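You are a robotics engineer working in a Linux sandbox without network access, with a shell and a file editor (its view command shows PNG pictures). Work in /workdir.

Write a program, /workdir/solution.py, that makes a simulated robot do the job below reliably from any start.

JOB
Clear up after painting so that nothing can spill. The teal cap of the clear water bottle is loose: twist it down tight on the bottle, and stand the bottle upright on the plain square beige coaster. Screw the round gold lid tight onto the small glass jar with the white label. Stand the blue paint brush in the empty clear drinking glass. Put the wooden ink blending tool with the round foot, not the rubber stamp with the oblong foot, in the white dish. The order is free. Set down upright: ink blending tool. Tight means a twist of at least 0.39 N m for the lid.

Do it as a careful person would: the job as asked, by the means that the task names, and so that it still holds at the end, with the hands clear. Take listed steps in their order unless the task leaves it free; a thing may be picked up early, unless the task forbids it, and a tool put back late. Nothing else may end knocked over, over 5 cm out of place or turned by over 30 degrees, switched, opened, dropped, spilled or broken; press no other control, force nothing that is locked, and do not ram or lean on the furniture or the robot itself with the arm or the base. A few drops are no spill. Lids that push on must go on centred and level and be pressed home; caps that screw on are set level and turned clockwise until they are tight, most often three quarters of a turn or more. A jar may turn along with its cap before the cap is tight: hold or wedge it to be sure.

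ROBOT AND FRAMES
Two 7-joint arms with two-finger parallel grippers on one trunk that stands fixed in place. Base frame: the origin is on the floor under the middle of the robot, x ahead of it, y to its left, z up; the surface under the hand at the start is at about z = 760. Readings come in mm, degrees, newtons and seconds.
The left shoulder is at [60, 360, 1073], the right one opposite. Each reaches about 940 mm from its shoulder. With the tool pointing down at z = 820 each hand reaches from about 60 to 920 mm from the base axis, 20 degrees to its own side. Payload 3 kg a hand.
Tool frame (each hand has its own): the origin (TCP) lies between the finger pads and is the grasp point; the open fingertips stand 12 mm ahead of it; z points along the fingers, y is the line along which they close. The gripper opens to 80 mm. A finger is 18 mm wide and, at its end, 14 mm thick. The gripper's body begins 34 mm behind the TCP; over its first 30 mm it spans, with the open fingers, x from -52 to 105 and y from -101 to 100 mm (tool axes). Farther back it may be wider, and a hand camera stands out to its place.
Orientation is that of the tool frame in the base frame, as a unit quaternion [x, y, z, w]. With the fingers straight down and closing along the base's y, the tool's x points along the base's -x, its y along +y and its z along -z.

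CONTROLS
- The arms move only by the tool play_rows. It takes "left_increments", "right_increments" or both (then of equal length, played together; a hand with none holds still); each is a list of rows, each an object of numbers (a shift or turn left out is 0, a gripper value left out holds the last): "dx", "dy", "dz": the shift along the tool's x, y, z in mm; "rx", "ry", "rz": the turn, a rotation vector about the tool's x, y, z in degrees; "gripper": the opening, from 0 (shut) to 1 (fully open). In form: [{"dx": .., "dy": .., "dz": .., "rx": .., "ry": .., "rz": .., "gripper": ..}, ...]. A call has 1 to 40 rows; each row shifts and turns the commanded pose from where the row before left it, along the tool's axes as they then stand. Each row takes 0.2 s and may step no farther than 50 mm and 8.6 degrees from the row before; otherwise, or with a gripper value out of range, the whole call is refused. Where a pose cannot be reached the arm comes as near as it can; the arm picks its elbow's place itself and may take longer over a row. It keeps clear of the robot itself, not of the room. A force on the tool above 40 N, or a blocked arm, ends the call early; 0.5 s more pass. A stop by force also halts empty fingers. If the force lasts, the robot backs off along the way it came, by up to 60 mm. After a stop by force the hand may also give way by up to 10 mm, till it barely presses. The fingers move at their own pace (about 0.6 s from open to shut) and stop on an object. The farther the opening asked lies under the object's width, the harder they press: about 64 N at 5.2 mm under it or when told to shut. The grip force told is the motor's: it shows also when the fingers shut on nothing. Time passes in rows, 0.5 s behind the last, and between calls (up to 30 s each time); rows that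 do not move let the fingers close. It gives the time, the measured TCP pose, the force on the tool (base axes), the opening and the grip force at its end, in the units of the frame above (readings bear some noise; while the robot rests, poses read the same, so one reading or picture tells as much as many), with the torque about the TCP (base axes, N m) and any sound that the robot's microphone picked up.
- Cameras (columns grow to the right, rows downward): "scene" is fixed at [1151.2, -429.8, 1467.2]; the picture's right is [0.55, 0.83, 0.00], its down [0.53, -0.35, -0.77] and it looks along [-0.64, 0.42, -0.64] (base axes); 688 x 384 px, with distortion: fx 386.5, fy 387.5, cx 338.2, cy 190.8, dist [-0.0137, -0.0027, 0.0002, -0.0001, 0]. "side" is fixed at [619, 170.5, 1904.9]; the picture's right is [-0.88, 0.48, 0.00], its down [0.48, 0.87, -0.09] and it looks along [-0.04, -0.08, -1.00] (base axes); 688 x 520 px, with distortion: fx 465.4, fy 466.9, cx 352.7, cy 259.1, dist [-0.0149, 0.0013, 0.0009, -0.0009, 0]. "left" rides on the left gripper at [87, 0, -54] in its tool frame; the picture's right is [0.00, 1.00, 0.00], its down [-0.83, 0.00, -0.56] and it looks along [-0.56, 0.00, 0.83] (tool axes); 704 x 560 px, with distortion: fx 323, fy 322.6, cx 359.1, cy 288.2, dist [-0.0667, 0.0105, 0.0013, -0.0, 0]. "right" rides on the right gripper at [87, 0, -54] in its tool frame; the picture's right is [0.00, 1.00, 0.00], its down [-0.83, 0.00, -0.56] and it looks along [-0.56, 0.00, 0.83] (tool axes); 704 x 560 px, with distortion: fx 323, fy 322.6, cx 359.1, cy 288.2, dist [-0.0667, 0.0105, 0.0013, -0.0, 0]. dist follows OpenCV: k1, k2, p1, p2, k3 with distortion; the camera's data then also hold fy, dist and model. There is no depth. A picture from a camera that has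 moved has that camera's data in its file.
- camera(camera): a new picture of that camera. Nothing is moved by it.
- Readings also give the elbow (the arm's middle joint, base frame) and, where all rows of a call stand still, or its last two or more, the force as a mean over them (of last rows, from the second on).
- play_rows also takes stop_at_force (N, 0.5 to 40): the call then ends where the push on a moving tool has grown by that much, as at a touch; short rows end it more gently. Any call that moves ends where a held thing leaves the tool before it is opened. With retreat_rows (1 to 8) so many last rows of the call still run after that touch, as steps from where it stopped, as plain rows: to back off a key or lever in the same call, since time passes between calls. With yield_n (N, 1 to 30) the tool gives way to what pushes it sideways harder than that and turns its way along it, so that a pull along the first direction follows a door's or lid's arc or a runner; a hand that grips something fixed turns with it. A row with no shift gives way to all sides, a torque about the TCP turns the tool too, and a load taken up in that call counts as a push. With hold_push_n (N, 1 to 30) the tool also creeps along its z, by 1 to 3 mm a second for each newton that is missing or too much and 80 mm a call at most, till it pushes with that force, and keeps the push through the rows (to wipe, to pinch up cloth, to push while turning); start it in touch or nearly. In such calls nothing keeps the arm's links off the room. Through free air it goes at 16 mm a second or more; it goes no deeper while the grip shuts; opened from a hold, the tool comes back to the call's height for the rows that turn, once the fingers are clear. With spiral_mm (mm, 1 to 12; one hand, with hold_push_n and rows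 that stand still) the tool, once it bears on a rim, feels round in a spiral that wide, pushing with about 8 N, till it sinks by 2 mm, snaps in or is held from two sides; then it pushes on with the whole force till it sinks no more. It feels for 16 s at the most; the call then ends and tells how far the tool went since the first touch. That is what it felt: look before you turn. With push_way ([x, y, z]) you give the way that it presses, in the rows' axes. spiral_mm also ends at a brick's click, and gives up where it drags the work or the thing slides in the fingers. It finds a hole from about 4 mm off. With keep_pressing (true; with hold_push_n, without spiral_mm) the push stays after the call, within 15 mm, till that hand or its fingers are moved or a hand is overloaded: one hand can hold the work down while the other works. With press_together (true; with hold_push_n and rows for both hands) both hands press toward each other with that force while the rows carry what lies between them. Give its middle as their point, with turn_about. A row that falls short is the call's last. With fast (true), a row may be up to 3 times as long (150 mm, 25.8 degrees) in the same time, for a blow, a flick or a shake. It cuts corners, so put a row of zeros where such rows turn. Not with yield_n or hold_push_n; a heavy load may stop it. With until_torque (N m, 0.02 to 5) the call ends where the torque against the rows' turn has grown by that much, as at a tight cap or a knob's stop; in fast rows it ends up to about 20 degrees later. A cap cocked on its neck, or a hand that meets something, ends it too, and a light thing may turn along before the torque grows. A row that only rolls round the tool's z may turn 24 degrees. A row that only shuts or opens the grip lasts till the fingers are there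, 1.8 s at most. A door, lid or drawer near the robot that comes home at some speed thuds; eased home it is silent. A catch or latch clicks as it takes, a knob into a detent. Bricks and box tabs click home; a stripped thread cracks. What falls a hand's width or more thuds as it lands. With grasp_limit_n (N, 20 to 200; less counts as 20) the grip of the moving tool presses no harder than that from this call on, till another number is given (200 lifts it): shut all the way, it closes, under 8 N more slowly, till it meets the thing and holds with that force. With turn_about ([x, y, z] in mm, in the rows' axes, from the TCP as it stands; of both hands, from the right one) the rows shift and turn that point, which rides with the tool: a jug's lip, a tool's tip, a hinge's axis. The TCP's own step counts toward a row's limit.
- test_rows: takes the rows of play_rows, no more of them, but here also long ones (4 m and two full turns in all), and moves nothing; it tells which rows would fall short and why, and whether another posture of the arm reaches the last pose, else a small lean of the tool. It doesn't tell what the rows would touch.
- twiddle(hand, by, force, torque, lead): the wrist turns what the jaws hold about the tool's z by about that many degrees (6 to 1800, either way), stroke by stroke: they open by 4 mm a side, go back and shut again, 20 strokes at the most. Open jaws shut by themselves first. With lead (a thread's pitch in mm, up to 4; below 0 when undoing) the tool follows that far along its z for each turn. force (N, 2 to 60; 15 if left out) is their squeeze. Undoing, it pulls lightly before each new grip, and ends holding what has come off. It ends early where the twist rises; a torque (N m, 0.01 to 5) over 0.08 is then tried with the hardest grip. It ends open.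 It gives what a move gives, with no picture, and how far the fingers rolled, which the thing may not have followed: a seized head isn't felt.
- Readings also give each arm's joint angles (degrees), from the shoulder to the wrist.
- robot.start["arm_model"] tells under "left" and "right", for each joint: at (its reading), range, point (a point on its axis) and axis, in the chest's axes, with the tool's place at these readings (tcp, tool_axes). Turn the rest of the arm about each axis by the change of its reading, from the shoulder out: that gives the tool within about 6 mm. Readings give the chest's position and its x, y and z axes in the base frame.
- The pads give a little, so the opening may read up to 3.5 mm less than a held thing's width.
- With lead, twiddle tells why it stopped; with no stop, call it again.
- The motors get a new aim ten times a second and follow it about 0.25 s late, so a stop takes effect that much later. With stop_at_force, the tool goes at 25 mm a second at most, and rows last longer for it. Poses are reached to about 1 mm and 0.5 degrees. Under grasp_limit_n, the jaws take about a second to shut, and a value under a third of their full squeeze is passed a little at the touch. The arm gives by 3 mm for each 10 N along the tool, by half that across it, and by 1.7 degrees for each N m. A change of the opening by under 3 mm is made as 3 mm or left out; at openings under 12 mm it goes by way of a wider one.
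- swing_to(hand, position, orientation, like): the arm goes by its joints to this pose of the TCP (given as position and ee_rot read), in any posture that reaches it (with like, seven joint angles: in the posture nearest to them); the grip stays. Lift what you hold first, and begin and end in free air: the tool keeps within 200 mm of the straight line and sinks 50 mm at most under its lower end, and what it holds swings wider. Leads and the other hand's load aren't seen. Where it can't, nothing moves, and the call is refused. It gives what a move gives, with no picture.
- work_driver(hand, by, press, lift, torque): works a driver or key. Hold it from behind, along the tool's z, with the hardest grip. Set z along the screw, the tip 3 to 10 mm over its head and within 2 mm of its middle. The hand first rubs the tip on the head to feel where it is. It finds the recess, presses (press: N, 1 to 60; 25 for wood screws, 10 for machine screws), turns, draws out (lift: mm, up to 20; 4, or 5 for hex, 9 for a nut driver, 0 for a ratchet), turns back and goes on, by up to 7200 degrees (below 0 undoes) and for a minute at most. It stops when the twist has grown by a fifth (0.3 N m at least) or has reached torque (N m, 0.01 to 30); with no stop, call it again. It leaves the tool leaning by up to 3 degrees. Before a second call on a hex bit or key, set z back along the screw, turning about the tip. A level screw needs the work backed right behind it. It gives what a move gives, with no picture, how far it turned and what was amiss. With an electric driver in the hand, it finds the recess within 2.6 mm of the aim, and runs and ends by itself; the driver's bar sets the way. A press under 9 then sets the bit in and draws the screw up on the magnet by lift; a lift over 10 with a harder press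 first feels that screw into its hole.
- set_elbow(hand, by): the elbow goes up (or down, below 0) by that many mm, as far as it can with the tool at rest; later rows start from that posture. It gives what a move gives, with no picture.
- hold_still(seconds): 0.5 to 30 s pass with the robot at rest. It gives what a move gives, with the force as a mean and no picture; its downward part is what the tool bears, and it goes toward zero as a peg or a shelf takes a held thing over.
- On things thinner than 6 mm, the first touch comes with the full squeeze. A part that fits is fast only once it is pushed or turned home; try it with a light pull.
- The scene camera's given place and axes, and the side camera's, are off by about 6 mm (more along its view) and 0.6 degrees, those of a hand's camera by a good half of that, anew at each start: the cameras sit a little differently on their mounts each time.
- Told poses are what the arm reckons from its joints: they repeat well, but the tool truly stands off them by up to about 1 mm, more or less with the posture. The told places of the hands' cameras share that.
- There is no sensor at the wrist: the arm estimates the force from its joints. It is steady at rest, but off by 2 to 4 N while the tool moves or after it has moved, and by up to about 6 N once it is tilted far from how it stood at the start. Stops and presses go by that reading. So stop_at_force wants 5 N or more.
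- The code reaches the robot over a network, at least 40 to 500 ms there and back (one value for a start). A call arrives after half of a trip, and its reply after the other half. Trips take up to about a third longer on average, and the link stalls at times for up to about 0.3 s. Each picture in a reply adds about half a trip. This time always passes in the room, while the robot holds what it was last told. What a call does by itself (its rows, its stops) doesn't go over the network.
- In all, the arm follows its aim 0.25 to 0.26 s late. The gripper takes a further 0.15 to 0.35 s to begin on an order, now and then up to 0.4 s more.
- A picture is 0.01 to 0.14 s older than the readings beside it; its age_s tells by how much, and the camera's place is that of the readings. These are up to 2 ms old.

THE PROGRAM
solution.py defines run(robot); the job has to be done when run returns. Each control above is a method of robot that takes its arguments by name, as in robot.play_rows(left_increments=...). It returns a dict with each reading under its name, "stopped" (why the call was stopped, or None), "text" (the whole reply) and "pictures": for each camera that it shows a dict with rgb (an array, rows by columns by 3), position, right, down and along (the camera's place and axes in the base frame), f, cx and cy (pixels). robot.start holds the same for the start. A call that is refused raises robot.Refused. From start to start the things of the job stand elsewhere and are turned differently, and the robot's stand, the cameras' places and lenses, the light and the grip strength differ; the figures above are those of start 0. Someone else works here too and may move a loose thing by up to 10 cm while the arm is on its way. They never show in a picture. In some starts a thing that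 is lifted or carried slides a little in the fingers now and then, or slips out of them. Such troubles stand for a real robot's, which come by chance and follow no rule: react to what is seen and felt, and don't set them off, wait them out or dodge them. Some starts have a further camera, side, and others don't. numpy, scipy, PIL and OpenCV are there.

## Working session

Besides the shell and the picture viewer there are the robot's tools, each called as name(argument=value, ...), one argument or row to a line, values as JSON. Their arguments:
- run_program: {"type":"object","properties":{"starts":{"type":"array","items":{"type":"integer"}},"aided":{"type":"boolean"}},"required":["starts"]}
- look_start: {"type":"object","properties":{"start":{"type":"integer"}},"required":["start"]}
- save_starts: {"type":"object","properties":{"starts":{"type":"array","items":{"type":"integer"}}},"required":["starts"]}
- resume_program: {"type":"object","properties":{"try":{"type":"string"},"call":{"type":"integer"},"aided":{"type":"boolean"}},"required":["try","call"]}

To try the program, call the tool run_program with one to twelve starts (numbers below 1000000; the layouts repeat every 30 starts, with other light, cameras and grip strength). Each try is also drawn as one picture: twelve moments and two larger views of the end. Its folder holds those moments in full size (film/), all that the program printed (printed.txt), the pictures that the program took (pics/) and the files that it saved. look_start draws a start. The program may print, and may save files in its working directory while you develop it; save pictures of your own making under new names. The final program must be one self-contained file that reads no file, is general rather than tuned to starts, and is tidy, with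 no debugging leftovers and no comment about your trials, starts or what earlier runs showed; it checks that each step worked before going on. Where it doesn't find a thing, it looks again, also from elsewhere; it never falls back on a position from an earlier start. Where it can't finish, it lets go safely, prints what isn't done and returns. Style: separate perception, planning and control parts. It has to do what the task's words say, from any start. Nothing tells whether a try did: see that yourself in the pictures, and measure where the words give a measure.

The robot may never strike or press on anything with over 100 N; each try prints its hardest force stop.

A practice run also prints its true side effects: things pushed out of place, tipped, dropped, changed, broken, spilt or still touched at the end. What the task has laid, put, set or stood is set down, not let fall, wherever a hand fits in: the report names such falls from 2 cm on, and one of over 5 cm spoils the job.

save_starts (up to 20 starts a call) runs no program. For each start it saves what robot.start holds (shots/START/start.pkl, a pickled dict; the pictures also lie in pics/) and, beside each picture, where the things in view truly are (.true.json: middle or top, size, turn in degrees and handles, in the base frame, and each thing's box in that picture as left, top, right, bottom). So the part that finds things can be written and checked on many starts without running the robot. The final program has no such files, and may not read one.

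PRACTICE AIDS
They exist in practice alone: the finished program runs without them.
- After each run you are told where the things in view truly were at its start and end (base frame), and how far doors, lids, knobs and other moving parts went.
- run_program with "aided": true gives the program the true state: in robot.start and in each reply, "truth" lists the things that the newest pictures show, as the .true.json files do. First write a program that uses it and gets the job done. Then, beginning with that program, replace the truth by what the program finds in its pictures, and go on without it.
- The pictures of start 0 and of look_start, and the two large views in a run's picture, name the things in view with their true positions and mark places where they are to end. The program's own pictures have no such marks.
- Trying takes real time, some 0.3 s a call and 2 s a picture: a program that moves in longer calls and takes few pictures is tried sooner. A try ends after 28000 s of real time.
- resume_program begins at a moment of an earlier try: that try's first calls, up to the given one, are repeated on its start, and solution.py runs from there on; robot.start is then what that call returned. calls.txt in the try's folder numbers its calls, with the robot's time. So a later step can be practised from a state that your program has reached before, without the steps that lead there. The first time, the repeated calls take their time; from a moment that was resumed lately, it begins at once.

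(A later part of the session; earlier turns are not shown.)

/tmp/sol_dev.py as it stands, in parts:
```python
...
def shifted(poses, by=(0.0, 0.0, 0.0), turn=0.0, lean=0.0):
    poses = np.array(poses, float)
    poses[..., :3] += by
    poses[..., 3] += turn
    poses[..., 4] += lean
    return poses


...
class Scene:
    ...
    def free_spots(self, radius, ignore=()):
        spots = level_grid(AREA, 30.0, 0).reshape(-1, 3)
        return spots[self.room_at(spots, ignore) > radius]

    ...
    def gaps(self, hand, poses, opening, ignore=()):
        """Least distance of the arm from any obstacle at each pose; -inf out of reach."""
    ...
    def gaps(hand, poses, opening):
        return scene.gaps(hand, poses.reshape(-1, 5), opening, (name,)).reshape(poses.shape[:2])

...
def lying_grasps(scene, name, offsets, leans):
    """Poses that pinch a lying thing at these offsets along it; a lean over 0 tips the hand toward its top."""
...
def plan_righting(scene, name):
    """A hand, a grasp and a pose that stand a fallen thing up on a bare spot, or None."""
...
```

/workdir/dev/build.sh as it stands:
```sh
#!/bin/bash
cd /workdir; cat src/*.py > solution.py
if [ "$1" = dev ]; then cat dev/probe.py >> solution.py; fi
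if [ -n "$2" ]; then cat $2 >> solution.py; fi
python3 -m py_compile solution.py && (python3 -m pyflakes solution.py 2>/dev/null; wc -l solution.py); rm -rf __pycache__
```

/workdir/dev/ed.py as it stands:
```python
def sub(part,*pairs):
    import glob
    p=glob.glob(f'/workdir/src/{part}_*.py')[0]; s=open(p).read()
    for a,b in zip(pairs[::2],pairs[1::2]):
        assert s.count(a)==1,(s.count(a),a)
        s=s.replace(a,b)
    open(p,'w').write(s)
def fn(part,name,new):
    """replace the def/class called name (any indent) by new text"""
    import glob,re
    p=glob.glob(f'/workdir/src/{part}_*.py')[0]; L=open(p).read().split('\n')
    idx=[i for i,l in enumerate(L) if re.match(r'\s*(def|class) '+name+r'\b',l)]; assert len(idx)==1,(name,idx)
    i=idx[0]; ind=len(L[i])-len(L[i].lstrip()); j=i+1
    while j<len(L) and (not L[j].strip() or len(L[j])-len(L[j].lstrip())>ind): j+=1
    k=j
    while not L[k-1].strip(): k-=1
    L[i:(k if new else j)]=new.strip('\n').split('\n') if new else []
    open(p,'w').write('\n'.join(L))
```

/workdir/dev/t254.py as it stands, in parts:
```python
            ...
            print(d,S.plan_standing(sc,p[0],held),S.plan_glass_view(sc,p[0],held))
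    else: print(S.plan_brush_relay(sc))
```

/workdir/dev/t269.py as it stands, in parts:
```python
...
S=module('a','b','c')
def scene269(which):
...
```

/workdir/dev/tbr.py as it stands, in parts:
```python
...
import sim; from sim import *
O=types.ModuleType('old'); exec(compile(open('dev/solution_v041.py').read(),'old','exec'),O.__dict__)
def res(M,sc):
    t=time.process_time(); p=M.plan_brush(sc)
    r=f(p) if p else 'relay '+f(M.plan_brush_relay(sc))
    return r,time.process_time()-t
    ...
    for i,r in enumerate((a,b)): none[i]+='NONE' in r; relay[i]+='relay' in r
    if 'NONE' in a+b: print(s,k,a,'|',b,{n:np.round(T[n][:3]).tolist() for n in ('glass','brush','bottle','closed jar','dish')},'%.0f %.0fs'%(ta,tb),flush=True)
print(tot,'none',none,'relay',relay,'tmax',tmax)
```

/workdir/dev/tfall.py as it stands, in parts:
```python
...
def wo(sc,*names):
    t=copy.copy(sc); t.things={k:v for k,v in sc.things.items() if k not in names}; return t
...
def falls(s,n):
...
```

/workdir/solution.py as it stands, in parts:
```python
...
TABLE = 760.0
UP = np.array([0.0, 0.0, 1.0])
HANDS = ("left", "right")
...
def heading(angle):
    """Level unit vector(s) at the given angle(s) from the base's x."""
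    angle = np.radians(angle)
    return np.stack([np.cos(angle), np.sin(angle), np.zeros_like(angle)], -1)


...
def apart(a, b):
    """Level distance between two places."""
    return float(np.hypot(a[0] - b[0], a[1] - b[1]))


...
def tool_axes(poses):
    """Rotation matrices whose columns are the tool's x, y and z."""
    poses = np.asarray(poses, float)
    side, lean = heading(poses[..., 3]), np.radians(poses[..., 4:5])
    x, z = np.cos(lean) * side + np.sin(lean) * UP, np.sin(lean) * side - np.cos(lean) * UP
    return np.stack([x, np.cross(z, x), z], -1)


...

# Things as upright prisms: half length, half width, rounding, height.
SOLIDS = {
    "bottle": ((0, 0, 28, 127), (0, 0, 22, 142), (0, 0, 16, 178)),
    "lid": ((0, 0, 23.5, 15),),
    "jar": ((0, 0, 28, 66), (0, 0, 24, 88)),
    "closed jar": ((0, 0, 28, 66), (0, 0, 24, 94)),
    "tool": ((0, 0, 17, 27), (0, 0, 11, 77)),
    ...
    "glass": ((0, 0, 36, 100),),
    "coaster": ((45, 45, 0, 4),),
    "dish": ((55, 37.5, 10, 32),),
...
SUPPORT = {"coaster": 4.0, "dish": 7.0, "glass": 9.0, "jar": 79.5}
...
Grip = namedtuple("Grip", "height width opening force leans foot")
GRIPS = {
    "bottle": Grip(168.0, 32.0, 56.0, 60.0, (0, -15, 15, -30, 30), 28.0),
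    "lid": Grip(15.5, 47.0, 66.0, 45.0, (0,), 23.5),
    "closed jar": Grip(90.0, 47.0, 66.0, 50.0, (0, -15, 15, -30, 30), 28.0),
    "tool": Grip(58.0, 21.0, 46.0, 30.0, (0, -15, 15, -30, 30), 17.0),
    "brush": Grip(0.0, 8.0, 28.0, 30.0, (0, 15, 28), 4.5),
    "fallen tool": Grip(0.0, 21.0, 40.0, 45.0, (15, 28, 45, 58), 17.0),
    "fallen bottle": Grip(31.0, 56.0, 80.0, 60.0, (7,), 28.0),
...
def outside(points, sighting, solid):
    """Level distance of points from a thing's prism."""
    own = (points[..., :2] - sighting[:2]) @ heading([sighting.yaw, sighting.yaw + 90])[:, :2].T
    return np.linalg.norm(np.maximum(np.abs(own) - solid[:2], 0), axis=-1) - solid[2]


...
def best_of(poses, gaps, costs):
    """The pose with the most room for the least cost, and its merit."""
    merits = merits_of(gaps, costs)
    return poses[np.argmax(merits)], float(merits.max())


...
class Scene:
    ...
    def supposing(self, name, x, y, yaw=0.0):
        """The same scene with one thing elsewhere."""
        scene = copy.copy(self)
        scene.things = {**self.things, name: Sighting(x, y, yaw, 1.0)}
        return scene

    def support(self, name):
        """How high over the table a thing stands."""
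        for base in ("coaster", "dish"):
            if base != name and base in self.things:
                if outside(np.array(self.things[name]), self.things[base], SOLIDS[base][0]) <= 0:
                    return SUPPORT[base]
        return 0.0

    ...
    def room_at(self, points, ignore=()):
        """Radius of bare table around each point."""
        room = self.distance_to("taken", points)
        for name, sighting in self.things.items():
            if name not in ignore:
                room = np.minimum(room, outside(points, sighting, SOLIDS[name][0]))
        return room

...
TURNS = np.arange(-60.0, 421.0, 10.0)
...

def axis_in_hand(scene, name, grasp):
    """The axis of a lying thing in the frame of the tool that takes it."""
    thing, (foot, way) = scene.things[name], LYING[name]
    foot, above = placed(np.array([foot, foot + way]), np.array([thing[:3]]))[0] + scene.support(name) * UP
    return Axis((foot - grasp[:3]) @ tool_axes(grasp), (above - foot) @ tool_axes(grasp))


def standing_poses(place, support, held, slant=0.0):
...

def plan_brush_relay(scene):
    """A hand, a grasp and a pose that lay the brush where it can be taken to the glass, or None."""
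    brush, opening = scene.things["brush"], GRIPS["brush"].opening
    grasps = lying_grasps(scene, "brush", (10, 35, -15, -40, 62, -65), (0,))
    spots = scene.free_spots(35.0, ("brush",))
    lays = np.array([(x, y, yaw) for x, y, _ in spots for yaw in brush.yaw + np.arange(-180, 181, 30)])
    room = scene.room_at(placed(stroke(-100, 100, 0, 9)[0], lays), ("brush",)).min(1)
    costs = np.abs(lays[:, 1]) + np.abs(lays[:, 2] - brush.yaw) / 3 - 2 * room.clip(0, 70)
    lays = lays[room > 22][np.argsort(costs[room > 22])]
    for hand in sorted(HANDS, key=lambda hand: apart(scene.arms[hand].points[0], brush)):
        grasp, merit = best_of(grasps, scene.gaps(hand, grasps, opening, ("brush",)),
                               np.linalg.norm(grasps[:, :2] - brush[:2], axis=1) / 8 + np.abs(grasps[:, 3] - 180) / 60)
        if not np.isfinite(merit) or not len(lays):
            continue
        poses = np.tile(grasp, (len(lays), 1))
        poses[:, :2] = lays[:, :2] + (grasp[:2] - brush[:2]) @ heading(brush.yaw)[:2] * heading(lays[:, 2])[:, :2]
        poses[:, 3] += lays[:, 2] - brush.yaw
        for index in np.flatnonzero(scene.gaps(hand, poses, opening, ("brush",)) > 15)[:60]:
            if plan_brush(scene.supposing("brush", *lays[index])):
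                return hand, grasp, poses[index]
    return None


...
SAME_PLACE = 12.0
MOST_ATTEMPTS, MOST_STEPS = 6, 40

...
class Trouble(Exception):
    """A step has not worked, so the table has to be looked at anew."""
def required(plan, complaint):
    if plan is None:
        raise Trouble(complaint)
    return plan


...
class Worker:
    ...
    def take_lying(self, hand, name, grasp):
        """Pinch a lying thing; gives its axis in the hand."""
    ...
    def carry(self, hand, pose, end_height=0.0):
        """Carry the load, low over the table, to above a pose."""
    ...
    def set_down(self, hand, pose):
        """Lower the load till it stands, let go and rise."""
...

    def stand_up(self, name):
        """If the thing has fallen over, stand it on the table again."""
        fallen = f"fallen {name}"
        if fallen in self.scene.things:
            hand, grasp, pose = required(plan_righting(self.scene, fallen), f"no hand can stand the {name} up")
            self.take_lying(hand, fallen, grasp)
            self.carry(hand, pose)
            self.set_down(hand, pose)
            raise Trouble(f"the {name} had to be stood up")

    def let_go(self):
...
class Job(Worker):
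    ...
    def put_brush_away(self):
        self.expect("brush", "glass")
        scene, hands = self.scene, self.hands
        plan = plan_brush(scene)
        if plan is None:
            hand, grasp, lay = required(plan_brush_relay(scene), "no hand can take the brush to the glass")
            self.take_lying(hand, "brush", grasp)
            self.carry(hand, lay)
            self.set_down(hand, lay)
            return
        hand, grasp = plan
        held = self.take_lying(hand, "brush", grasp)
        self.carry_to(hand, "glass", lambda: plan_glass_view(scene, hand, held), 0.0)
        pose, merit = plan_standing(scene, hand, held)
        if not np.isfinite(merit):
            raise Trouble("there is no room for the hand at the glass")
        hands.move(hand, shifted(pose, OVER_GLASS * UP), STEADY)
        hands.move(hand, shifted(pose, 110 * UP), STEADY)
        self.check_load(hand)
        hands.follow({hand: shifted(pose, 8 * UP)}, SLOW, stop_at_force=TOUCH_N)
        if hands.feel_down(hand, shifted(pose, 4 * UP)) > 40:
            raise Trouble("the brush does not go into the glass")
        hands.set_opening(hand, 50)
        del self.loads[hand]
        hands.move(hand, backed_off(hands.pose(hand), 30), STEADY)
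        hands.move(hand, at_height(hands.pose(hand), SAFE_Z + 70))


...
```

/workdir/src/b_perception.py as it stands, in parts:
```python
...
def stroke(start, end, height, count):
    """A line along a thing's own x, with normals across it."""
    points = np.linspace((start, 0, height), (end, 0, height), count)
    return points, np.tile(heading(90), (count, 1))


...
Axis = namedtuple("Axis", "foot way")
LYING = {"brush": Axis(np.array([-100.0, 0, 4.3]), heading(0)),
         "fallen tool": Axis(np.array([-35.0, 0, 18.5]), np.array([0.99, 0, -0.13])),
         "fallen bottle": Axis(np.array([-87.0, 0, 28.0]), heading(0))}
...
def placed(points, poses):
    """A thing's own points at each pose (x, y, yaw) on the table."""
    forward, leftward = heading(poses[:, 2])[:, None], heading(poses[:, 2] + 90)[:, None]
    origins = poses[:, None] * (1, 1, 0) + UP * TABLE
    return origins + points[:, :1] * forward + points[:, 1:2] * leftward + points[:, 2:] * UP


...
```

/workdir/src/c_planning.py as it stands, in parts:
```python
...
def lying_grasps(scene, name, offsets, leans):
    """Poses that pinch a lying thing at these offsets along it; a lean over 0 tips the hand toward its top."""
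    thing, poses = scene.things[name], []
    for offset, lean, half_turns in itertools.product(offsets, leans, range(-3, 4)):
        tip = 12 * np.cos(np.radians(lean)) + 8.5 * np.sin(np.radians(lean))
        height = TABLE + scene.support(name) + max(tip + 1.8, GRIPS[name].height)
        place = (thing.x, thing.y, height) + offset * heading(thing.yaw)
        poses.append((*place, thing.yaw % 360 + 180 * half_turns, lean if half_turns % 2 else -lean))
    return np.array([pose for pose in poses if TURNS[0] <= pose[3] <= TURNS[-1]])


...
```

```bash
cd /workdir && cat > /tmp/d.py <<'E'
import sys; sys.path.insert(0,'/workdir/dev')
from t269 import *
np.set_printoptions(linewidth=200,suppress=True,precision=0)
sc=scene269(1); name='fallen tool'
g=S.lying_grasps(sc,name,(21,),(0,15,28,45,58,-15,-28))
t=copy.copy(sc); t.things={k:v for k,v in sc.things.items() if k!='bottle'}
u=copy.copy(sc); u.things={k:v for k,v in sc.things.items() if k not in('bottle','closed jar')}
print(np.column_stack([g]+[s.gaps(h,g,40.,(name,)) for s in (sc,t,u) for h in S.HANDS]))
print(len(sc.free_spots(48.,(name,))), S.plan_righting(u,name))
print(S.LYING)
E
python3 /tmp/d.py; cat src/a_head.py; grep -n "LYING" -B2 -A6 src/b_perception.py | head -90
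```

```text
[[572. -33. 774.  47.   0. -24. -inf  16. -inf  16. -inf]
 [572. -33. 774. 227.   0. -24. -24.  -4.  -4.  16.  16.]
 [572. -33. 774. 407.   0. -inf -24. -inf  16. -inf  16.]
 [572. -33. 776.  47.  15. -15. -inf  16. -inf  16. -inf]
 [572. -33. 776. 227. -15. -18. -18. -18. -18.  16.  16.]
 [572. -33. 776. 407.  15. -inf -15. -inf   2. -inf  16.]
 [572. -33. 776.  47.  28. -10. -inf  12. -inf  17. -inf]
 [572. -33. 776. 227. -28. -inf -25. -inf -25. -inf  17.]
 [572. -33. 776. 407.  28. -inf -inf -inf -inf -inf -inf]
 [572. -33. 776.  47.  45. -25. -25. -25. -25.  17.  17.]
 [572. -33. 776. 227. -45. -inf -inf -inf -inf -inf -inf]
 [572. -33. 776. 407.  45. -inf -inf -inf -inf -inf -inf]
 [572. -33. 775.  47.  58. -inf -inf -inf -inf -inf -inf]
 [572. -33. 775. 227. -58. -inf -inf -inf -inf -inf -inf]
 [572. -33. 775. 407.  58. -inf -inf -inf -inf -inf -inf]
 [572. -33. 771.  47. -15. -24. -inf  16. -inf  16. -inf]
 [572. -33. 771. 227.  15. -24. -24.  14.  14.  16.  16.]
 [572. -33. 771. 407. -15. -inf -24. -inf  16. -inf  16.]
 [572. -33. 768.  47. -28. -inf -inf -inf -inf -inf -inf]
 [572. -33. 768. 227.  28. -23. -23.  15.  15.  15.  15.]
 [572. -33. 768. 407. -28. -inf -inf -inf -inf -inf -inf]]
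256 ['right', array([572., -33., 776., 227., -28.]), array([571., -95., 816., 260.,  69.])]
{'brush': Axis(foot=array([-100.,    0.,    4.]), way=array([1., 0., 0.])), 'fallen tool': Axis(foot=array([-35.,   0.,  18.]), way=array([ 1.,  0., -0.])), 'fallen bottle': Axis(foot=array([-87.,   0.,  28.]), way=array([1., 0., 0.]))}
"""Clear up after painting, with two arms.

The program has three parts. Perception finds the things in the pictures of the
hand cameras. Planning picks hands, grasps and ways that the arms reach and that
keep clear of everything else. Control carries the plans out and checks each step.
Lengths are in mm, angles in degrees, places in the base frame.
"""
import contextlib
import copy
import itertools
from collections import Counter, namedtuple

import cv2
import numpy as np
from scipy import ndimage
from scipy.spatial.transform import Rotation

TABLE = 760.0
UP = np.array([0.0, 0.0, 1.0])
HANDS = ("left", "right")
OTHER = {"left": "right", "right": "left"}


def heading(angle):
    """Level unit vector(s) at the given angle(s) from the base's x."""
    angle = np.radians(angle)
    return np.stack([np.cos(angle), np.sin(angle), np.zeros_like(angle)], -1)


def unit(vector):
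    return vector / np.linalg.norm(vector, axis=-1, keepdims=True)


def apart(a, b):
    """Level distance between two places."""
    return float(np.hypot(a[0] - b[0], a[1] - b[1]))


def combinations(*values):
    """Every combination of the values, one to a row."""
    return np.array(list(itertools.product(*values)), float)


231-# Of things that lie along their own x: the middle of the foot, and the way from there to the top.
232-Axis = namedtuple("Axis", "foot way")
233:LYING = {"brush": Axis(np.array([-100.0, 0, 4.3]), heading(0)),
234-         "fallen tool": Axis(np.array([-35.0, 0, 18.5]), np.array([0.99, 0, -0.13])),
235-         "fallen bottle": Axis(np.array([-87.0, 0, 28.0]), heading(0))}
236-# The things that hide a kind of thing or have its colour, and the parts of them that do so.
237-MISLEADING = {"coaster": ("bottle",), "stamp": ("bottle",), "tool": ("bottle", "lid", "jar", "closed jar", "stamp")}
238-HULLS = {"bottle": hull((0, 31), (125, 31), (180, 19)),
239-         "lid": hull((0, 27), (15, 27)),
--
267-def fallen_tool_cues(eye):
268-    """From an end, four stretches of the wood's outline; from the side, its foot, shaft, foam and top."""
269:    axis = LYING["fallen tool"]
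270-    if abs(unit(eye) @ axis.way) > 0.55:
271-        frame = np.array([np.cross(heading(90), axis.way), heading(90), axis.way])
272-        outline = np.array(silhouette(TOOL_PROFILE, frame @ (eye - axis.foot))) @ frame
273-        return [Cue("step", "warm", 0.4, axis.foot + points, normals)
274-                for points, normals in np.array_split(outline, 4, 1)]
275-    return [Cue("step", "warm", 0.4, *flanks(TOOL_PROFILE[:2], eye, axis)),
--
280-
281-def fallen_bottle_cues(eye):
282:    axis = LYING["fallen bottle"]
283-    return [Cue("step", "teal", 0.5, *flanks(((157, 16), (173, 16)), eye, axis)),
284-            Cue("step", "blue", 0.2, *flanks(((5, 28), (112, 28), (140, 16)), eye, axis), width=2.0)]
285-
286-
287-def stamp_cues(eye):
288-    return ([Cue("step", "warm", 0.4, *side) for side in oblong(52, 32, 14)]
--
310-    ends = np.array([[-100.0, 0, 3], [50.0, 0, 8]]), heading([180.0, 0.0])
311-    return [Cue("ridge", "blue", 0.4, *stroke(-92, 42, 4, 24), weight=4.0, width=4.5),
312:            Cue("step", "blue", 0.4, *flanks(((8, 2.2), (95, 4.2), (142, 4.0)), eye, LYING["brush"]), weight=4.0),
313-            Cue("ridge", "red", 0.12, *stroke(82, 92, 5, 5), weight=2.0, width=4.5),
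314-            Cue("step", "blue", 0.5, *ends, weight=3.0, width=2.0)]
315-
316-
317-LOOKS = {
318-    "bottle": Look("teal", 168, disc_patch(14), (0,), bottle_cues, 0.45),
--
437-    if near is not None:
438-        poses.insert(0, near[:3])
439:    if kind in LYING:
440-        middle = look.patch[:, 0].mean()
441-        poses += [(*((x, y) + 2 * middle * heading(yaw)[:2]), yaw + 180) for x, y, yaw in poses]
442-    fits = [fit(look, views, guess) for guess in poses]
443-    return sorted(fits, key=lambda sighting: -sighting.score)
444-
445-
```

```bash
cd /workdir && grep -n "^TOOL_PROFILE" -A1 src/b_perception.py; python3 - <<'E'
import sys; sys.path.insert(0,'dev')
from ed import *
sub('c','8.5 * np.sin(np.radians(lean))','8.5 * np.sin(np.radians(abs(lean)))')
E
cat > dev/tfall2.py <<'E'
import sys; sys.path.insert(0,'/workdir/dev')
from tfall import *
def pinch(sc):
    g=S.lying_grasps(sc,'fallen tool',(21,),(0,15,-15,28,-28,45,-45))
    return any((sc.gaps(h,g,40.,('fallen tool',))>=4).any() for h in S.HANDS)
for s in range(30):
    for sc in falls(s,n):
        mid=wo(sc,'lid','jar'); T=sc.things; mid.things.update({'bottle':T['coaster'],'closed jar':T['jar']})
        late=wo(mid,'brush'); late.things['standing brush']=T['glass']
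        for r,t in (('at once',sc),('wo bottle',wo(sc,'bottle')),('late',late),('late wo bottle',wo(late,'bottle')),('late wo jar',wo(late,'closed jar')),('late wo both',wo(late,'bottle','closed jar')),('mid wo both',wo(mid,'bottle','closed jar')),('wo coaster',wo(mid,'bottle','closed jar','coaster','brush')),('wo glass',wo(mid,'bottle','closed jar','glass','brush')),('wo dish',wo(mid,'bottle','closed jar','dish','brush')),('wo stamp',wo(mid,'bottle','closed jar','stamp','brush')),('never',None)):
            if t is None or pinch(t): break
        C[r]+=1
print(dict(C))
E
export OMP_NUM_THREADS=1; (timeout 480 python3 dev/tfall2.py 1 8 > /tmp/b0.txt &  timeout 480 python3 dev/tfall2.py 2 8 > /tmp/b1.txt; wait); tail -n1 /tmp/b0.txt /tmp/b1.txt
```

```text
230:TOOL_PROFILE = ((10, 17), (16, 17), (21, 9), (58, 11), (70, 6.5))
231-# Of things that lie along their own x: the middle of the foot, and the way from there to the top.
==> /tmp/b0.txt <==
{'never': 5, 'wo glass': 14, 'wo stamp': 2, 'at once': 158, 'wo coaster': 34, 'late': 2, 'late wo jar': 5, 'wo bottle': 13, 'wo dish': 7}

==> /tmp/b1.txt <==
{'at once': 164, 'wo glass': 19, 'wo coaster': 30, 'late': 1, 'wo bottle': 14, 'wo dish': 8, 'never': 3, 'late wo jar': 1}
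```

```bash
cd /workdir && cat > dev/tfall2.py <<'E'
import sys; sys.path.insert(0,'/workdir/dev')
from tfall import *
def pinch(sc,skew=0,op=40.,off=21,leans=(0,15,-15,28,-28)):
    g=S.lying_grasps(sc,'fallen tool',(off,),leans); g=np.vstack([S.shifted(g,turn=t) for t in {skew,-skew}])
    return any((sc.gaps(h,g,op,('fallen tool','coaster'))>=4).any() for h in S.HANDS)
R=[]
def row(sc): return [pinch(sc),pinch(sc,30,48.),pinch(sc,45,60.),pinch(sc,90,80.,0),pinch(wo(sc,'bottle')),pinch(wo(sc,'bottle'),30,48.)]
for s in range(30):
    for sc in falls(s,n):
        late=wo(sc,'lid','jar','brush'); T=sc.things; late.things.update({'bottle':T['coaster'],'closed jar':T['jar'],'standing brush':T['glass']})
        a=[True]*6 if pinch(sc) else np.logical_or(row(sc),row(late))
        R.append(a)
R=np.array(R)
for name,c in (('plain',[0]),('+30',[0,1]),('+30+45',[0,1,2]),('+end',[0,3]),('+30+end',[0,1,3]),('+bottle',[0,4]),('+30+bottle',[0,1,4,5]),('all',range(6))): print(name,'%.2f'%R[:,list(c)].any(1).mean(),end='; ')
if sys.argv[1]=='1':
    import t269
    print(); print([row(t269.scene269(w)) for w in (0,1)])
E
export OMP_NUM_THREADS=1; (timeout 480 python3 dev/tfall2.py 1 8 > /tmp/b0.txt &  timeout 480 python3 dev/tfall2.py 2 8 > /tmp/b1.txt; wait); cat /tmp/b0.txt /tmp/b1.txt
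```

```text
plain 0.81; +30 0.90; +30+45 0.93; +end 0.91; +30+end 0.94; +bottle 0.82; +30+bottle 0.92; all 0.95; 
[[False, False, False, False, True, True], [False, True, True, True, True, True]]
plain 0.82; +30 0.92; +30+45 0.93; +end 0.90; +30+end 0.94; +bottle 0.83; +30+bottle 0.93; all 0.95; 
```

```bash
cd /workdir && python3 - <<'E'
import sys; sys.path.insert(0,'dev')
from ed import *
sub('c','''# Things as upright prisms: half length, half width, rounding, height.
''','''# Things as upright prisms: half length, half width, rounding, height.
# The coaster is given no height, as it is no thicker than the least gap.
''','''"coaster": ((45, 45, 0, 4),),''','''"coaster": ((45, 45, 0, 0),),''')
fn('c','lying_grasps','''
def lying_grasps(scene, name, offsets, leans, skews=(0,)):
    """Poses that pinch a lying thing at these offsets along it; a lean over 0 tips the hand toward its top."""
    thing, grip, coaster, poses = scene.things[name], GRIPS[name], scene.things.get("coaster"), []
    for offset, lean, skew, half_turns in itertools.product(offsets, leans, skews, range(-3, 4)):
        place, floor = thing[:2] + offset * heading(thing.yaw)[:2], scene.support(name)
        if coaster and name != "brush" and outside(place, coaster, SOLIDS["coaster"][0]) < grip.opening / 2 + 16:
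            floor = max(floor, SUPPORT["coaster"])
        tip = 12 * np.cos(np.radians(lean)) + 8.5 * np.sin(np.radians(abs(lean)))
        poses.append((*place, TABLE + floor + max(tip + 1.8, grip.height),
                      thing.yaw % 360 + skew + 180 * half_turns, lean if half_turns % 2 else -lean))
    return np.array([pose for pose in poses if TURNS[0] <= pose[3] <= TURNS[-1]])


def pinched(thing, grasp):
    """Place and yaw of a lying thing once the fingers have swung it into line with them."""
    yaw = thing.yaw + (grasp[3] - thing.yaw + 90) % 180 - 90
    return np.append(grasp[:2] - (grasp[:2] - thing[:2]) @ heading(thing.yaw)[:2] * heading(yaw)[:2], yaw)
''')
fn('c','axis_in_hand','''
def axis_in_hand(scene, name, grasp):
    """The axis of a lying thing in the frame of the tool that takes it."""
    lie, (foot, way) = pinched(scene.things[name], grasp), LYING[name]
    foot, above = placed(np.array([foot, foot + way]), lie[None])[0] + scene.support(name) * UP
    return Axis((foot - grasp[:3]) @ tool_axes(grasp), (above - foot) @ tool_axes(grasp))
''')
fn('c','plan_brush_relay','''
# Offsets, leans and skews with which a lying thing may be pinched, just to lay it elsewhere.
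PINCHES = {"brush": ((10, 35, -15, -40, 62, -65), (0, -15, 15, -28, 28), (0,)),
           "fallen tool": ((21,), (0, -15, 15, -28, 28), (0, -20, 20, -35, 35)),
           "fallen bottle": ((0,), (0,), (0,))}


def plan_pinch(scene, hand, name):
    """The plainest grasp of a lying thing that has room for the hand and for the thing to swing, and its merit."""
    thing, grip = scene.things[name], GRIPS[name]
    grasps = lying_grasps(scene, name, *PINCHES[name])
    lies = np.array([pinched(thing, grasp) for grasp in grasps])
    skews = np.abs(lies[:, 2] - thing.yaw)
    gaps = scene.gaps(hand, grasps, grip.opening, (name,))
    gaps[(skews > 1) & (scene.room_at(placed(LYING[name].foot[None], lies), (name, "coaster"))[:, 0] < 12)] = -np.inf
    offsets = np.linalg.norm(grasps[:, :2] - thing[:2], axis=1)
    return best_of(grasps, gaps, offsets / 8 + np.abs(grasps[:, 3] - 180) / 60 + (skews + np.abs(grasps[:, 4])) / 4)


def plan_laying(scene, name, onward):
    """A hand, a grasp and a pose that lay a lying thing where the plan `onward` finds a way, or None."""
    thing, grip, end = scene.things[name], GRIPS[name], LYING[name].foot[0]
    spots = scene.free_spots(35.0, (name,))
    for hand in sorted(HANDS, key=lambda hand: apart(scene.arms[hand].points[0], thing)):
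        grasp, merit = plan_pinch(scene, hand, name)
        if not np.isfinite(merit) or not len(spots):
            continue
        lie = pinched(thing, grasp)
        lays = np.array([(x, y, yaw) for x, y, _ in spots for yaw in lie[2] + np.arange(-180, 181, 30)])
        poses = np.tile(grasp, (len(lays), 1))
        poses[:, :2] = lays[:, :2] + (grasp[:2] - lie[:2]) @ heading(lie[2])[:2] * heading(lays[:, 2])[:, :2]
        poses[:, 3] += lays[:, 2] - lie[2]
        room = scene.room_at(placed(stroke(end, -end, 0, 9)[0], lays), (name,)).min(1) - grip.foot
        order = np.argsort(np.abs(lays[:, 1]) + np.abs(lays[:, 2] - lie[2]) / 3 - 2 * room.clip(0, 65))
        order = order[room[order] > 17]
        for index in order[scene.gaps(hand, poses[order], grip.opening, (name,)) > 15][:60]:
            if onward(scene.supposing(name, *lays[index])):
                return hand, grasp, poses[index]
    return None
''')
sub('d','''        fallen = f"fallen {name}"
        if fallen in self.scene.things:
            hand, grasp, pose = required(plan_righting(self.scene, fallen), f"no hand can stand the {name} up")
            self.take_lying(hand, fallen, grasp)
            self.carry(hand, pose)
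            self.set_down(hand, pose)
            raise Trouble(f"the {name} had to be stood up")
''','''        fallen = f"fallen {name}"
        if fallen in self.scene.things:
            righting = functools.partial(plan_righting, name=fallen)
            plan = righting(self.scene) or plan_laying(self.scene, fallen, righting)
            self.shift_lying(fallen, *required(plan, f"no hand can stand the {name} up"))
            raise Trouble(f"the {name} had fallen over")
''','''    def stand_up(self, name):
        """If the thing has fallen over, stand it on the table again."""
''','''    def shift_lying(self, name, hand, grasp, pose):
        self.take_lying(hand, name, grasp)
        self.carry(hand, pose)
        self.set_down(hand, pose)

    def stand_up(self, name):
        """If the thing has fallen over, stand it on the table again, or first lay it where that can be done."""
''','''            hand, grasp, lay = required(plan_brush_relay(scene), "no hand can take the brush to the glass")
            self.take_lying(hand, "brush", grasp)
            self.carry(hand, lay)
            self.set_down(hand, lay)
''','''            plan = plan_laying(scene, "brush", plan_brush)
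            self.shift_lying("brush", *required(plan, "no hand can take the brush to the glass"))
''','MOST_ATTEMPTS, MOST_STEPS = 6, 40','MOST_ATTEMPTS, MOST_STEPS = 9, 40')
sub('c','"fallen tool": Grip(0.0, 21.0, 40.0,','"fallen tool": Grip(0.0, 21.0, 48.0,')
sub('a','import itertools\n','import functools\nimport itertools\n')
E
dev/build.sh; sed -n 446,541p src/b_perception.py; grep -n "def placed" -A8 src/b_perception.py; cp dev/solution_v042.py solution.py
```

```text
1770 solution.py
def find(kind, views, near=None, within=np.inf, away_from=()):
    """The best sighting that is good enough and not at one of the given places, or None.

    Less is asked of a thing that is expected within a small area.
    """
    least = LOOKS[kind].least * (0.75 if within < 30 else 1.0)
    for sighting in sightings(kind, views, near, within):
        if (sighting.score >= least and apart(sighting, near or sighting) <= within
                and all(apart(sighting, place) > 28 for place in away_from)):
            return sighting
    return None


def cleared(view, kind, things):
    """The view with those of the things blanked out that would mislead a search for this kind."""
    return view.without([placed(HULLS[name], np.array([things[name][:3]]))[0]
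                         for name in MISLEADING.get(kind, ()) if things.get(name)])


def lid_sag(view, underside):
    """How far the lid in the hand hangs below the place where its underside should be."""
    sags, cue = np.arange(-1, 11, 0.5), lid_cues(view.eye - underside)[0]
    shown = cue_response(view, cue, lambda points: underside - sags[:, None, None] * UP + points, 1.0)
    return float(sags[np.argmax(mean_seen(shown, 1))])


def brush_stands_in(glass, views):
    """Whether a blue handle runs from the floor of the glass out over its rim."""
    middle = np.array([glass.x, glass.y, TABLE])
    feet = middle + np.vstack([circle(radius, 11, count)[0] for radius, count in ((0, 1), (12, 8), (24, 16))])
    ways = unit(middle + circle(29, 100, 48)[0][:, None] - feet)
    lines = (feet[:, None] + ways[:, :, None] * np.linspace(50, 145, 16)[:, None]).reshape(-1, 16, 3)
    shown = []
    for view in sorted(views, key=lambda view: apart(view.eye, glass))[:3]:
        across = unit(np.cross(ways.reshape(-1, 1, 3), lines - view.eye))
        cue = Cue("ridge", "blue", 0.4, lines, across, width=4.0)
        shown.append(np.nan_to_num(cue_response(view, cue, lambda points: points, 4.0)).mean(1))
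    return np.mean(shown, 0).max() > 0.3


def find_all(views, earlier):
    """Sightings of all the things that the views show, given the earlier ones."""
    def search(kind, away_from=()):
        clear = [cleared(view, kind, found) for view in views]
        anywhere = find(kind, clear, away_from=away_from)
        again = kind in earlier and find(kind, clear, earlier[kind], 15.0, away_from)
        return again if again and not (anywhere and anywhere.score > 1.3 * again.score) else anywhere

    found = {}
    for kind in ("bottle", "coaster", "brush", "lid", "closed jar", "glass", "dish"):
        found[kind] = search(kind)
    if found["lid"] and found["closed jar"]:
        found[min("lid", "closed jar", key=lambda kind: found[kind].score)] = None
    if found["closed jar"] is None:
        found["jar"] = search("jar")
    gold = [found[kind] for kind in ("closed jar", "jar", "lid") if found.get(kind)]
    found["stamp"] = search("stamp", away_from=gold)
    others = gold + [found["stamp"]] * bool(found["stamp"])
    found["tool"] = search("tool", away_from=others)
    for kind in ("tool", "bottle"):
        upright = found[kind].score if found[kind] else 0.0
        fallen = find(f"fallen {kind}", views, away_from=others) if upright < 0.6 else None
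        if fallen and fallen.score > upright:
            found[kind], found[f"fallen {kind}"] = None, fallen
    if found["glass"] and brush_stands_in(found["glass"], views):
        found["brush"], found["standing brush"] = None, found["glass"]
    return {kind: sighting for kind, sighting in found.items() if sighting}


def rearranged(view, things):
    """Whether the view shows one of the tall things clearly in a new place."""
    for kind in things.keys() & {"jar", "closed jar", "bottle", "glass"}:
        now = find(kind, [view], things[kind], FARTHEST_MOVE)
        if now and now.score > 0.6 and apart(now, things[kind]) > 20:
            return True
    return False


def missing(things):
    """Whether a thing of the job is not among the sightings."""
    wanted = (("bottle", "fallen bottle"), ("tool", "fallen tool"), ("coaster",), ("dish",), ("glass",),
              ("brush", "standing brush"), ("jar", "closed jar"), ("lid", "closed jar"))
    return not all(things.keys() & kinds for kinds in wanted)


def table_map(views):
    """Over a grid on the table: where it is bare, where covered, and where by something bulky."""
    grid = level_grid(AREA, MAP_CELL, 0)
    bare = np.any([view.sample("bare", grid) > 0.5 for view in views], 0)
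    regions = ndimage.label(ndimage.binary_opening(ndimage.median_filter(bare, 3), iterations=2))[0]
    bare = (regions > 0) & (np.bincount(regions.ravel())[regions] * MAP_CELL ** 2 > 100 ** 2)
    covered = ndimage.binary_opening(np.maximum.accumulate(bare, axis=0) & ~bare, iterations=2)
    bulky = mean_seen(np.array([view.sample("bulky", grid + 15 * UP) for view in views]), 0) > 0.6
    return grid, bare, covered, ndimage.binary_opening(covered & bulky)


333:def placed(points, poses):
334-    """A thing's own points at each pose (x, y, yaw) on the table."""
335-    forward, leftward = heading(poses[:, 2])[:, None], heading(poses[:, 2] + 90)[:, None]
336-    origins = poses[:, None] * (1, 1, 0) + UP * TABLE
337-    return origins + points[:, :1] * forward + points[:, 1:2] * leftward + points[:, 2:] * UP
338-
339-
340-def cue_response(view, cue, place, reach):
341-    """How well each point of a cue shows, up to 1; `place` takes own points into the room."""
```

```bash
cd /workdir && sed -i 's/S.plan_brush_relay(sc)/S.plan_laying(sc,"brush",S.plan_brush)/' dev/sim.py dev/t254.py && sed -i "s/f(M.plan_brush_relay(sc))/f(M.plan_brush_relay(sc) if M is O else M.plan_laying(sc,'brush',M.plan_brush))/; s/if 'NONE' in a+b:/if 'NONE' in a+b or (a!=b and sys.argv[1]=='0'):/; s/solution_v041/solution_v042/" dev/tbr.py
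cat > dev/tfall3.py <<'E'
import sys; sys.path.insert(0,'/workdir/dev')
from tfall import *
N='fallen tool'; tm=0
def how(sc):
    global tm
    t=time.process_time()
    if S.plan_righting(sc,N): return 'direct'
    p=S.plan_laying(sc,N,lambda s:S.plan_righting(s,N)); tm=max(tm,time.process_time()-t)
    if p: return 'lay skew%d'%abs(round(S.pinched(sc.things[N],p[1])[2]-sc.things[N].yaw))
    return 'NO pinch' if not any(np.isfinite(S.plan_pinch(sc,h,N)[1]) for h in S.HANDS) else 'NO lay'
for s in range(30):
    for sc in falls(s,n):
        late=wo(sc,'lid','jar','brush'); T=sc.things; late.things.update({'bottle':T['coaster'],'closed jar':T['jar'],'standing brush':T['glass']})
        r=how(sc)
        if 'NO' in r: r='late '+how(late)
        C[r]+=1
print(dict(C),tm)
E
export OMP_NUM_THREADS=1; (timeout 560 python3 dev/tfall3.py 1 5 > /tmp/b0.txt 2>&1 & (timeout 200 python3 dev/tbr.py 0 1; timeout 350 python3 dev/tbr.py 1 4) > /tmp/b1.txt 2>&1; wait); cat /tmp/b0.txt /tmp/b1.txt
```

```text
{'late NO pinch': 14, 'lay skew20': 17, 'direct': 71, 'lay skew0': 30, 'lay skew35': 16, 'late direct': 2} 2.810799039999999
30 none [0, 0] relay [5, 5] tmax [2.3581125000000043, 2.3703784989999974]
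3 1 relay NONE | relay r(356,15) {'glass': [597.0, 91.0, 36.0], 'brush': [790.0, -87.0, 356.0], 'bottle': [451.0, 62.0, 26.0], 'closed jar': [612.0, -242.0, -101.0], 'dish': [543.0, 246.0, -39.0]} 0 1s
120 none [1, 0] relay [18, 18] tmax [2.425621318999994, 2.444730589999999]
```

```bash
cd /workdir && echo "MOST_ATTEMPTS=9; MOST_STEPS=16" > dev/x_more.py && dev/build.sh dev dev/x_more.py; cat dev/lg.sh
```

```text
1832 solution.py
#!/bin/bash
# lg.sh run from to : log lines of calls from..to
awk -v a=$2 -v b=$3 '/^[0-9]/{n=$1} n>=a&&n<=b' /workdir/runs/$1/log.txt | grep -v "_views_from" | sed 's/chipboard divider([^)]*)//g' | cut -c1-${4:-230}
```

resume_program(
  try="043_start269",
  call=24,
  aided=true,
)

```text
start 269: the program ran to its end; ended at 888 s after 362 calls; force stops 0; side effects: none; picture: runs/045_start269/film.png
truly, at the start (base frame, mm): water bottle middle [528.0, -45.0, 844.0], turned 68.0 degrees; chipboard blank middle [504.0, 48.0, 762.0], turned 13.0 degrees; clip jar middle [503.0, -142.0, 804.0], turned -142.0 degrees; paint brush middle [723.0, -70.0, 764.0], turned 104.0 degrees; water jar top [690.0, 263.0, 769.0], turned 22.0 degrees; ink blending tool middle [645.0, -54.0, 795.0], turned -90.0 degrees; sponge dish middle [548.0, 195.0, 776.0], turned 169.0 degrees; lid middle [528.0, -45.0, 926.0], turned 68.0 degrees; brush water glass middle [690.0, 263.0, 810.0], turned 22.0 degrees; lid middle [570.0, -220.0, 767.0], turned -90.0 degrees; ink pad lid middle [790.0, 220.0, 776.0], turned -90.0 degrees; chipboard divider middle [865.0, -244.0, 761.0], turned -90.0 degrees; ink pad middle [790.0, 220.0, 768.0], turned -90.0 degrees; sponge middle [745.0, 395.0, 776.0]; ink pad lid middle [790.0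, 110.0, 776.0], turned -90.0 degrees; chipboard divider middle [865.0, -134.0, 761.0], turned -88.0 degrees
truly, at the end (base frame, mm): water bottle middle [506.0, 46.0, 848.0], turned 49.0 degrees; chipboard blank middle [504.0, 48.0, 762.0], turned 13.0 degrees; clip jar middle [507.0, -141.0, 804.0], turned -156.0 degrees; paint brush middle [690.0, 238.0, 857.0], turned 91.0 degrees; water jar top [690.0, 263.0, 769.0], turned 22.0 degrees; ink blending tool middle [547.0, 194.0, 799.0], turned 115.0 degrees; sponge dish middle [548.0, 195.0, 776.0], turned 169.0 degrees; lid middle [506.0, 46.0, 927.0], turned 139.0 degrees; lid middle [507.0, -141.0, 844.0], turned 8.0 degrees; sponge middle [745.0, 395.0, 776.0]; label print button middle [862.0, 490.0, 822.0], slid to -0.0 (shut 0.0, open 2.0); rubber stamp middle [790.0, 10.0, 792.0], turned -90.0 degrees; brush water glass middle [690.0, 263.0, 810.0], turned 22.0 degrees; ink pad lid middle [790.0, 110.0, 776.0], turned -90.0 degrees; ink pad middle [790.0, 110.0, 768.0], turned -90.0 degrees; label printer middle [868.0, 490.0, 790.0], turned -90.0 degrees
truly, parts that move: label print button slides from 0 (shut) to 2 (open) mm: -0 at the start, -0 to -0 on the way, -0 at the end; spray bottle trigger turns from 0 (shut) to 20 (open) degrees: -0 at the start, -0 to -0 on the way, -0 at the end; stapler arm turns from 0 (shut) to 9 (open) degrees: -0 at the start, -0 to -0 on the way, -0 at the end
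Looking again, because no hand can stand the tool up.
Looking again, because no hand can stand the tool up.
Looking again, because no hand can stand the tool up.
The cap of the bottle took a twist of 0.99 N m.
The cap of the closed jar took a twist of 1.05 N m.
Looking again, because the fingers shut to 0 mm instead of 21.
Looking again, because the fallen tool has been turned.
Looking again, because the tool had fallen over.
Looking again, because the tool had fallen over.
The job is done.
```

```bash
cd /workdir && n=$(grep -n "shut to 0" runs/045_start269/log.txt | head -1 | cut -d: -f1); tail -n +$((n-16)) runs/045_start269/log.txt | grep -v "_views_from\|straighten" | sed 's/chipboard divider[-0-9]*([^)]*)//g; s/ Tz[^ ]*//; s/SURVEY.*\(stamp\)/SURVEY \1/' | cut -c1-200 | head -90
```

```text
  SURVEY stamp(788 8 s0.50 e2.6) fallen tool(586 -17 s0.75) standing brush(691 262 s0.72) 12s
257 622s hover.travel  L[329.9 599.3 1119.6|180 -0] F5 -1 1 o80.1 J-17 -38 -20 145 -13 72 -30 R[572.0 -32.7 1017.7|192 15] F-1 1 4 Tz0.00/0.03 o47.8 J21 22 12 95 1 77 20 
258 630s travel.approach  R[570.9 -33.1 838.2|192 15] F-0 1 4 o47.8 J20 36 12 101 -3 58 21 
259 0s take_lying.hover CAM 
  FIND bottle None 
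  FIND closed jar None 
  FIND glass None 
  FIND fallen tool 588.1 -14.9 226.8 s0.75 
260 635s take_lying.approach  R[574.2 -29.3 775.5|192 15] F-2 1 4 o47.8 J21 43 11 100 -4 52 22 
261 638s take_lying.squeeze  R[574.2 -29.3 775.3|192 15] F-2 2 4 o0.0 tool(648 -42 774 -60 98)
  TROUBLE the fingers shut to 0 mm instead of 21
262 639s let_go.set_opening  R[574.2 -29.3 775.3|192 15] F-2 1 4 o16.0 
263 642s rise.move  R[574.5 -29.2 1017.5|192 15] F0 3 -0 o16.0 
  SURVEY stamp(787 9 s0.53 e3.0) fallen tool(647 -43 s0.75) standing brush(691 261 s0.72) 11s
275 671s hover.travel  L[330.0 598.6 1120.1|180 -0] F0 -1 2 o80.1 J-17 -38 -21 145 -13 72 -29 R[643.4 -22.1 1017.6|102 15] F-2 1 3 Tz0.07/-0.07 o48.3 J24 23 3 97 16 57 97 
276 679s travel.approach  R[643.8 -23.1 837.2|102 15] F-0 2 2 o48.3 J24 38 4 101 19 39 90 
277 0s take_lying.hover CAM 
  FIND bottle None 
  FIND closed jar None 
  FIND glass None 
  FIND fallen tool 648.4 -45.6 268.0 s0.42 
  TROUBLE the fallen tool has been turned
278 682s rise.move  R[643.3 -22.3 1017.1|102 15] F-2 3 1 o48.3 
  SURVEY stamp(788 8 s0.52 e3.1) fallen tool(648 -43 s0.73) standing brush(691 261 s0.70) 11s
290 712s hover.travel  L[330.0 598.9 1119.1|180 -0] F2 -1 -1 o80.1 J-17 -38 -20 145 -13 72 -30 R[643.2 -21.4 1018.1|102 15] F-2 1 2 Tz0.00/-0.02 o47.4 J24 23 4 97 16 57 97 
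291 720s travel.approach  R[643.8 -23.7 837.3|102 15] F-2 1 1 o47.4 J24 38 5 101 19 39 91 
292 0s take_lying.hover CAM 
  FIND bottle None 
  FIND closed jar None 
  FIND glass None 
  FIND fallen tool 648.9 -43.7 101.4 s0.55 
293 724s take_lying.approach  R[644.8 -22.8 774.8|101 15] F-0 1 2 o47.4 J24 45 5 99 20 34 89 
294 727s take_lying.squeeze  R[644.8 -22.7 774.8|101 15] F-0 1 2 o19.7 tool(648 -42 774 -51 97)
295 729s carry.move  R[645.6 -22.5 787.8|101 15] F-1 -0 2 o19.7 tool(649 -42 787 -51 97)
296 731s carry.move  R[643.9 -23.4 809.3|101 15] F0 0 0 o19.7 tool(648 -43 809 -51 97)
297 735s carry.move  R[639.9 -43.9 810.5|191 15] F-1 2 1 o19.7 J17 48 13 85 -7 62 20 tool(660 -40 810 39 97)
298 737s set_down.lower  R[639.4 -44.6 785.4|192 15] F-0 2 2 o19.7 tool(659 -41 785 39 97)
299 740s lower.feel_down  R[640.3 -44.2 774.6|192 15] F-0 1 1 o19.7 J17 51 13 85 -7 59 19 tool(660 -40 774 40 98) !! TOUCH
300 742s set_down.set_opening  R[640.3 -44.2 774.5|192 15] F-1 1 1 o47.8 tool(659 -37 774 -33 98)
301 743s set_down.move  R[639.9 -44.6 809.2|192 15] F-2 2 2 o47.8 
  TROUBLE the tool had fallen over
302 745s rise.move  R[639.1 -44.7 1017.8|192 15] F-0 1 3 o47.8 
  SURVEY stamp(788 9 s0.52 e2.2) fallen tool(658 -38 s0.81) standing brush(691 262 s0.74) 11s
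314 770s hover.travel  L[330.0 600.4 1119.7|180 -0] F3 -1 0 o80.1 J-17 -38 -21 145 -13 72 -30 R[637.4 -42.8 1017.1|191 -15] F-0 1 -0 Tz-0.06/-0.08 o49.8 J18 16 13 111 -12 40 26 
315 778s travel.approach  R[637.2 -43.2 838.7|192 -15] F-1 1 2 o49.8 J22 34 6 113 -21 21 34 
316 0s take_lying.hover CAM 
  FIND bottle None 
  FIND closed jar None 
  FIND glass None 
  FIND fallen tool 657.6 -37.6 192.1 s0.86 
317 782s take_lying.approach  R[637.0 -41.9 774.9|192 -15] F-1 2 1 o49.8 J24 42 3 110 -23 15 36 
318 785s take_lying.squeeze  R[637.0 -41.9 775.0|192 -15] F-0 2 1 o19.7 tool(659 -37 774 -34 98)
319 787s carry.move  R[637.0 -42.0 787.1|192 -15] F-1 2 0 o19.7 tool(659 -37 786 -37 98)
320 789s carry.move  R[636.7 -42.3 873.5|192 -15] F0 2 -1 o19.7 tool(659 -37 873 -36 98)
321 794s carry.move  R[661.3 -43.9 852.0|100 82] F-0 1 2 o19.7 J-14 57 32 93 64 66 41 tool(661 -40 830 109 1)
322 797s set_down.lower  R[661.1 -44.4 825.4|100 82] F-1 2 3 o19.7 tool(660 -40 803 108 0)
323 799s lower.feel_down  R[661.0 -44.6 817.1|100 83] F1 2 5 o19.7 J-13 62 31 90 64 65 39 tool(660 -40 795 108 0) !! TOUCH
324 801s set_down.set_opening  R[660.9 -44.7 817.0|100 83] F1 2 4 o47.8 tool(660 -41 795 108 0)
325 803s set_down.move  R[660.3 -44.1 852.0|100 82] F-2 2 1 o47.8 
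  TROUBLE the tool had fallen over
326 805s rise.move  R[660.7 -44.9 1050.8|100 83] F-0 3 3 o47.8 
  SURVEY stamp(788 8 s0.51 e2.5) tool(660 -42 s0.84 e0.5) standing brush(691 262 s0.73) 10s
338 833s hover.travel  L[659.5 -40.5 1010.0|180 0] F1 -1 1 o45.1 J27 35 10 78 -6 68 37 R[330.0 -598.8 1119.6|180 -0] F-1 2 1 Tz0.18/-0.13 o79.7 J-12 -40 -25 145 -16 73 -27 
339 839s travel.approach  L[660.1 -41.2 880.7|180 0] F-0 1 0 o45.1 J27 43 8 83 -7 54 38 
340 0s grasp.hover CAM 
  FIND bottle None 
  FIND closed jar None 
  FIND glass None 
  FIND tool 660.4 -41.4 0.0 s0.94 err 0.4 -0.4
341 843s grasp.approach  L[660.3 -40.4 817.8|180 0] F1 1 2 o45.1 J28 49 8 83 -8 49 38 
342 846s grasp.squeeze  L[660.1 -40.4 817.8|180 -0] F0 -0 3 o20.1 tool(660 -40 795 108 0)
343 848s carry.move  L[661.0 -40.7 830.1|180 -0] F-0 -2 -1 o20.1 tool(661 -40 807 108 0)
344 849s carry.move  L[659.4 -39.8 851.5|180 -0] F1 -2 1 o20.1 tool(659 -40 829 108 0)
345 855s carry.move  L[548.9 193.2 888.7|180 -0] F2 -0 -0 o20.1 J12 12 6 134 -2 34 20 tool(549 193 866 108 0)
346 0s stand_on.carry_to CAM 
  FIND dish 547.3 194.2 168.7 s0.82 err -0.7 -0.8
347 859s set_down.lower  L[546.6 193.6 835.7|180 -0] F0 -0 2 o20.1 J13 18 6 135 -4 27 21 tool(546 194 813 108 0)
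348 862s lower.feel_down  L[548.2 193.9 821.3|180 0] F-0 -0 2 o20.1 J13 21 5 134 -5 26 22 tool(548 194 799 115 1) !! TOUCH
349 864s set_down.set_opening  L[548.2 193.9 821.4|180 0] F0 -0 1 o46.1 tool(547 194 799 115 0)
350 866s set_down.move  L[548.4 194.2 856.3|180 0] F2 0 -1 o46.1 
351 868s rise.move  L[547.3 194.8 1009.9|180 0] F0 1 -1 o46.1 
  SURVEY stamp(788 8 s0.53 e3.0) tool(548 193 s0.92 e1.3) standing brush(691 262 s0.73) 10s
```

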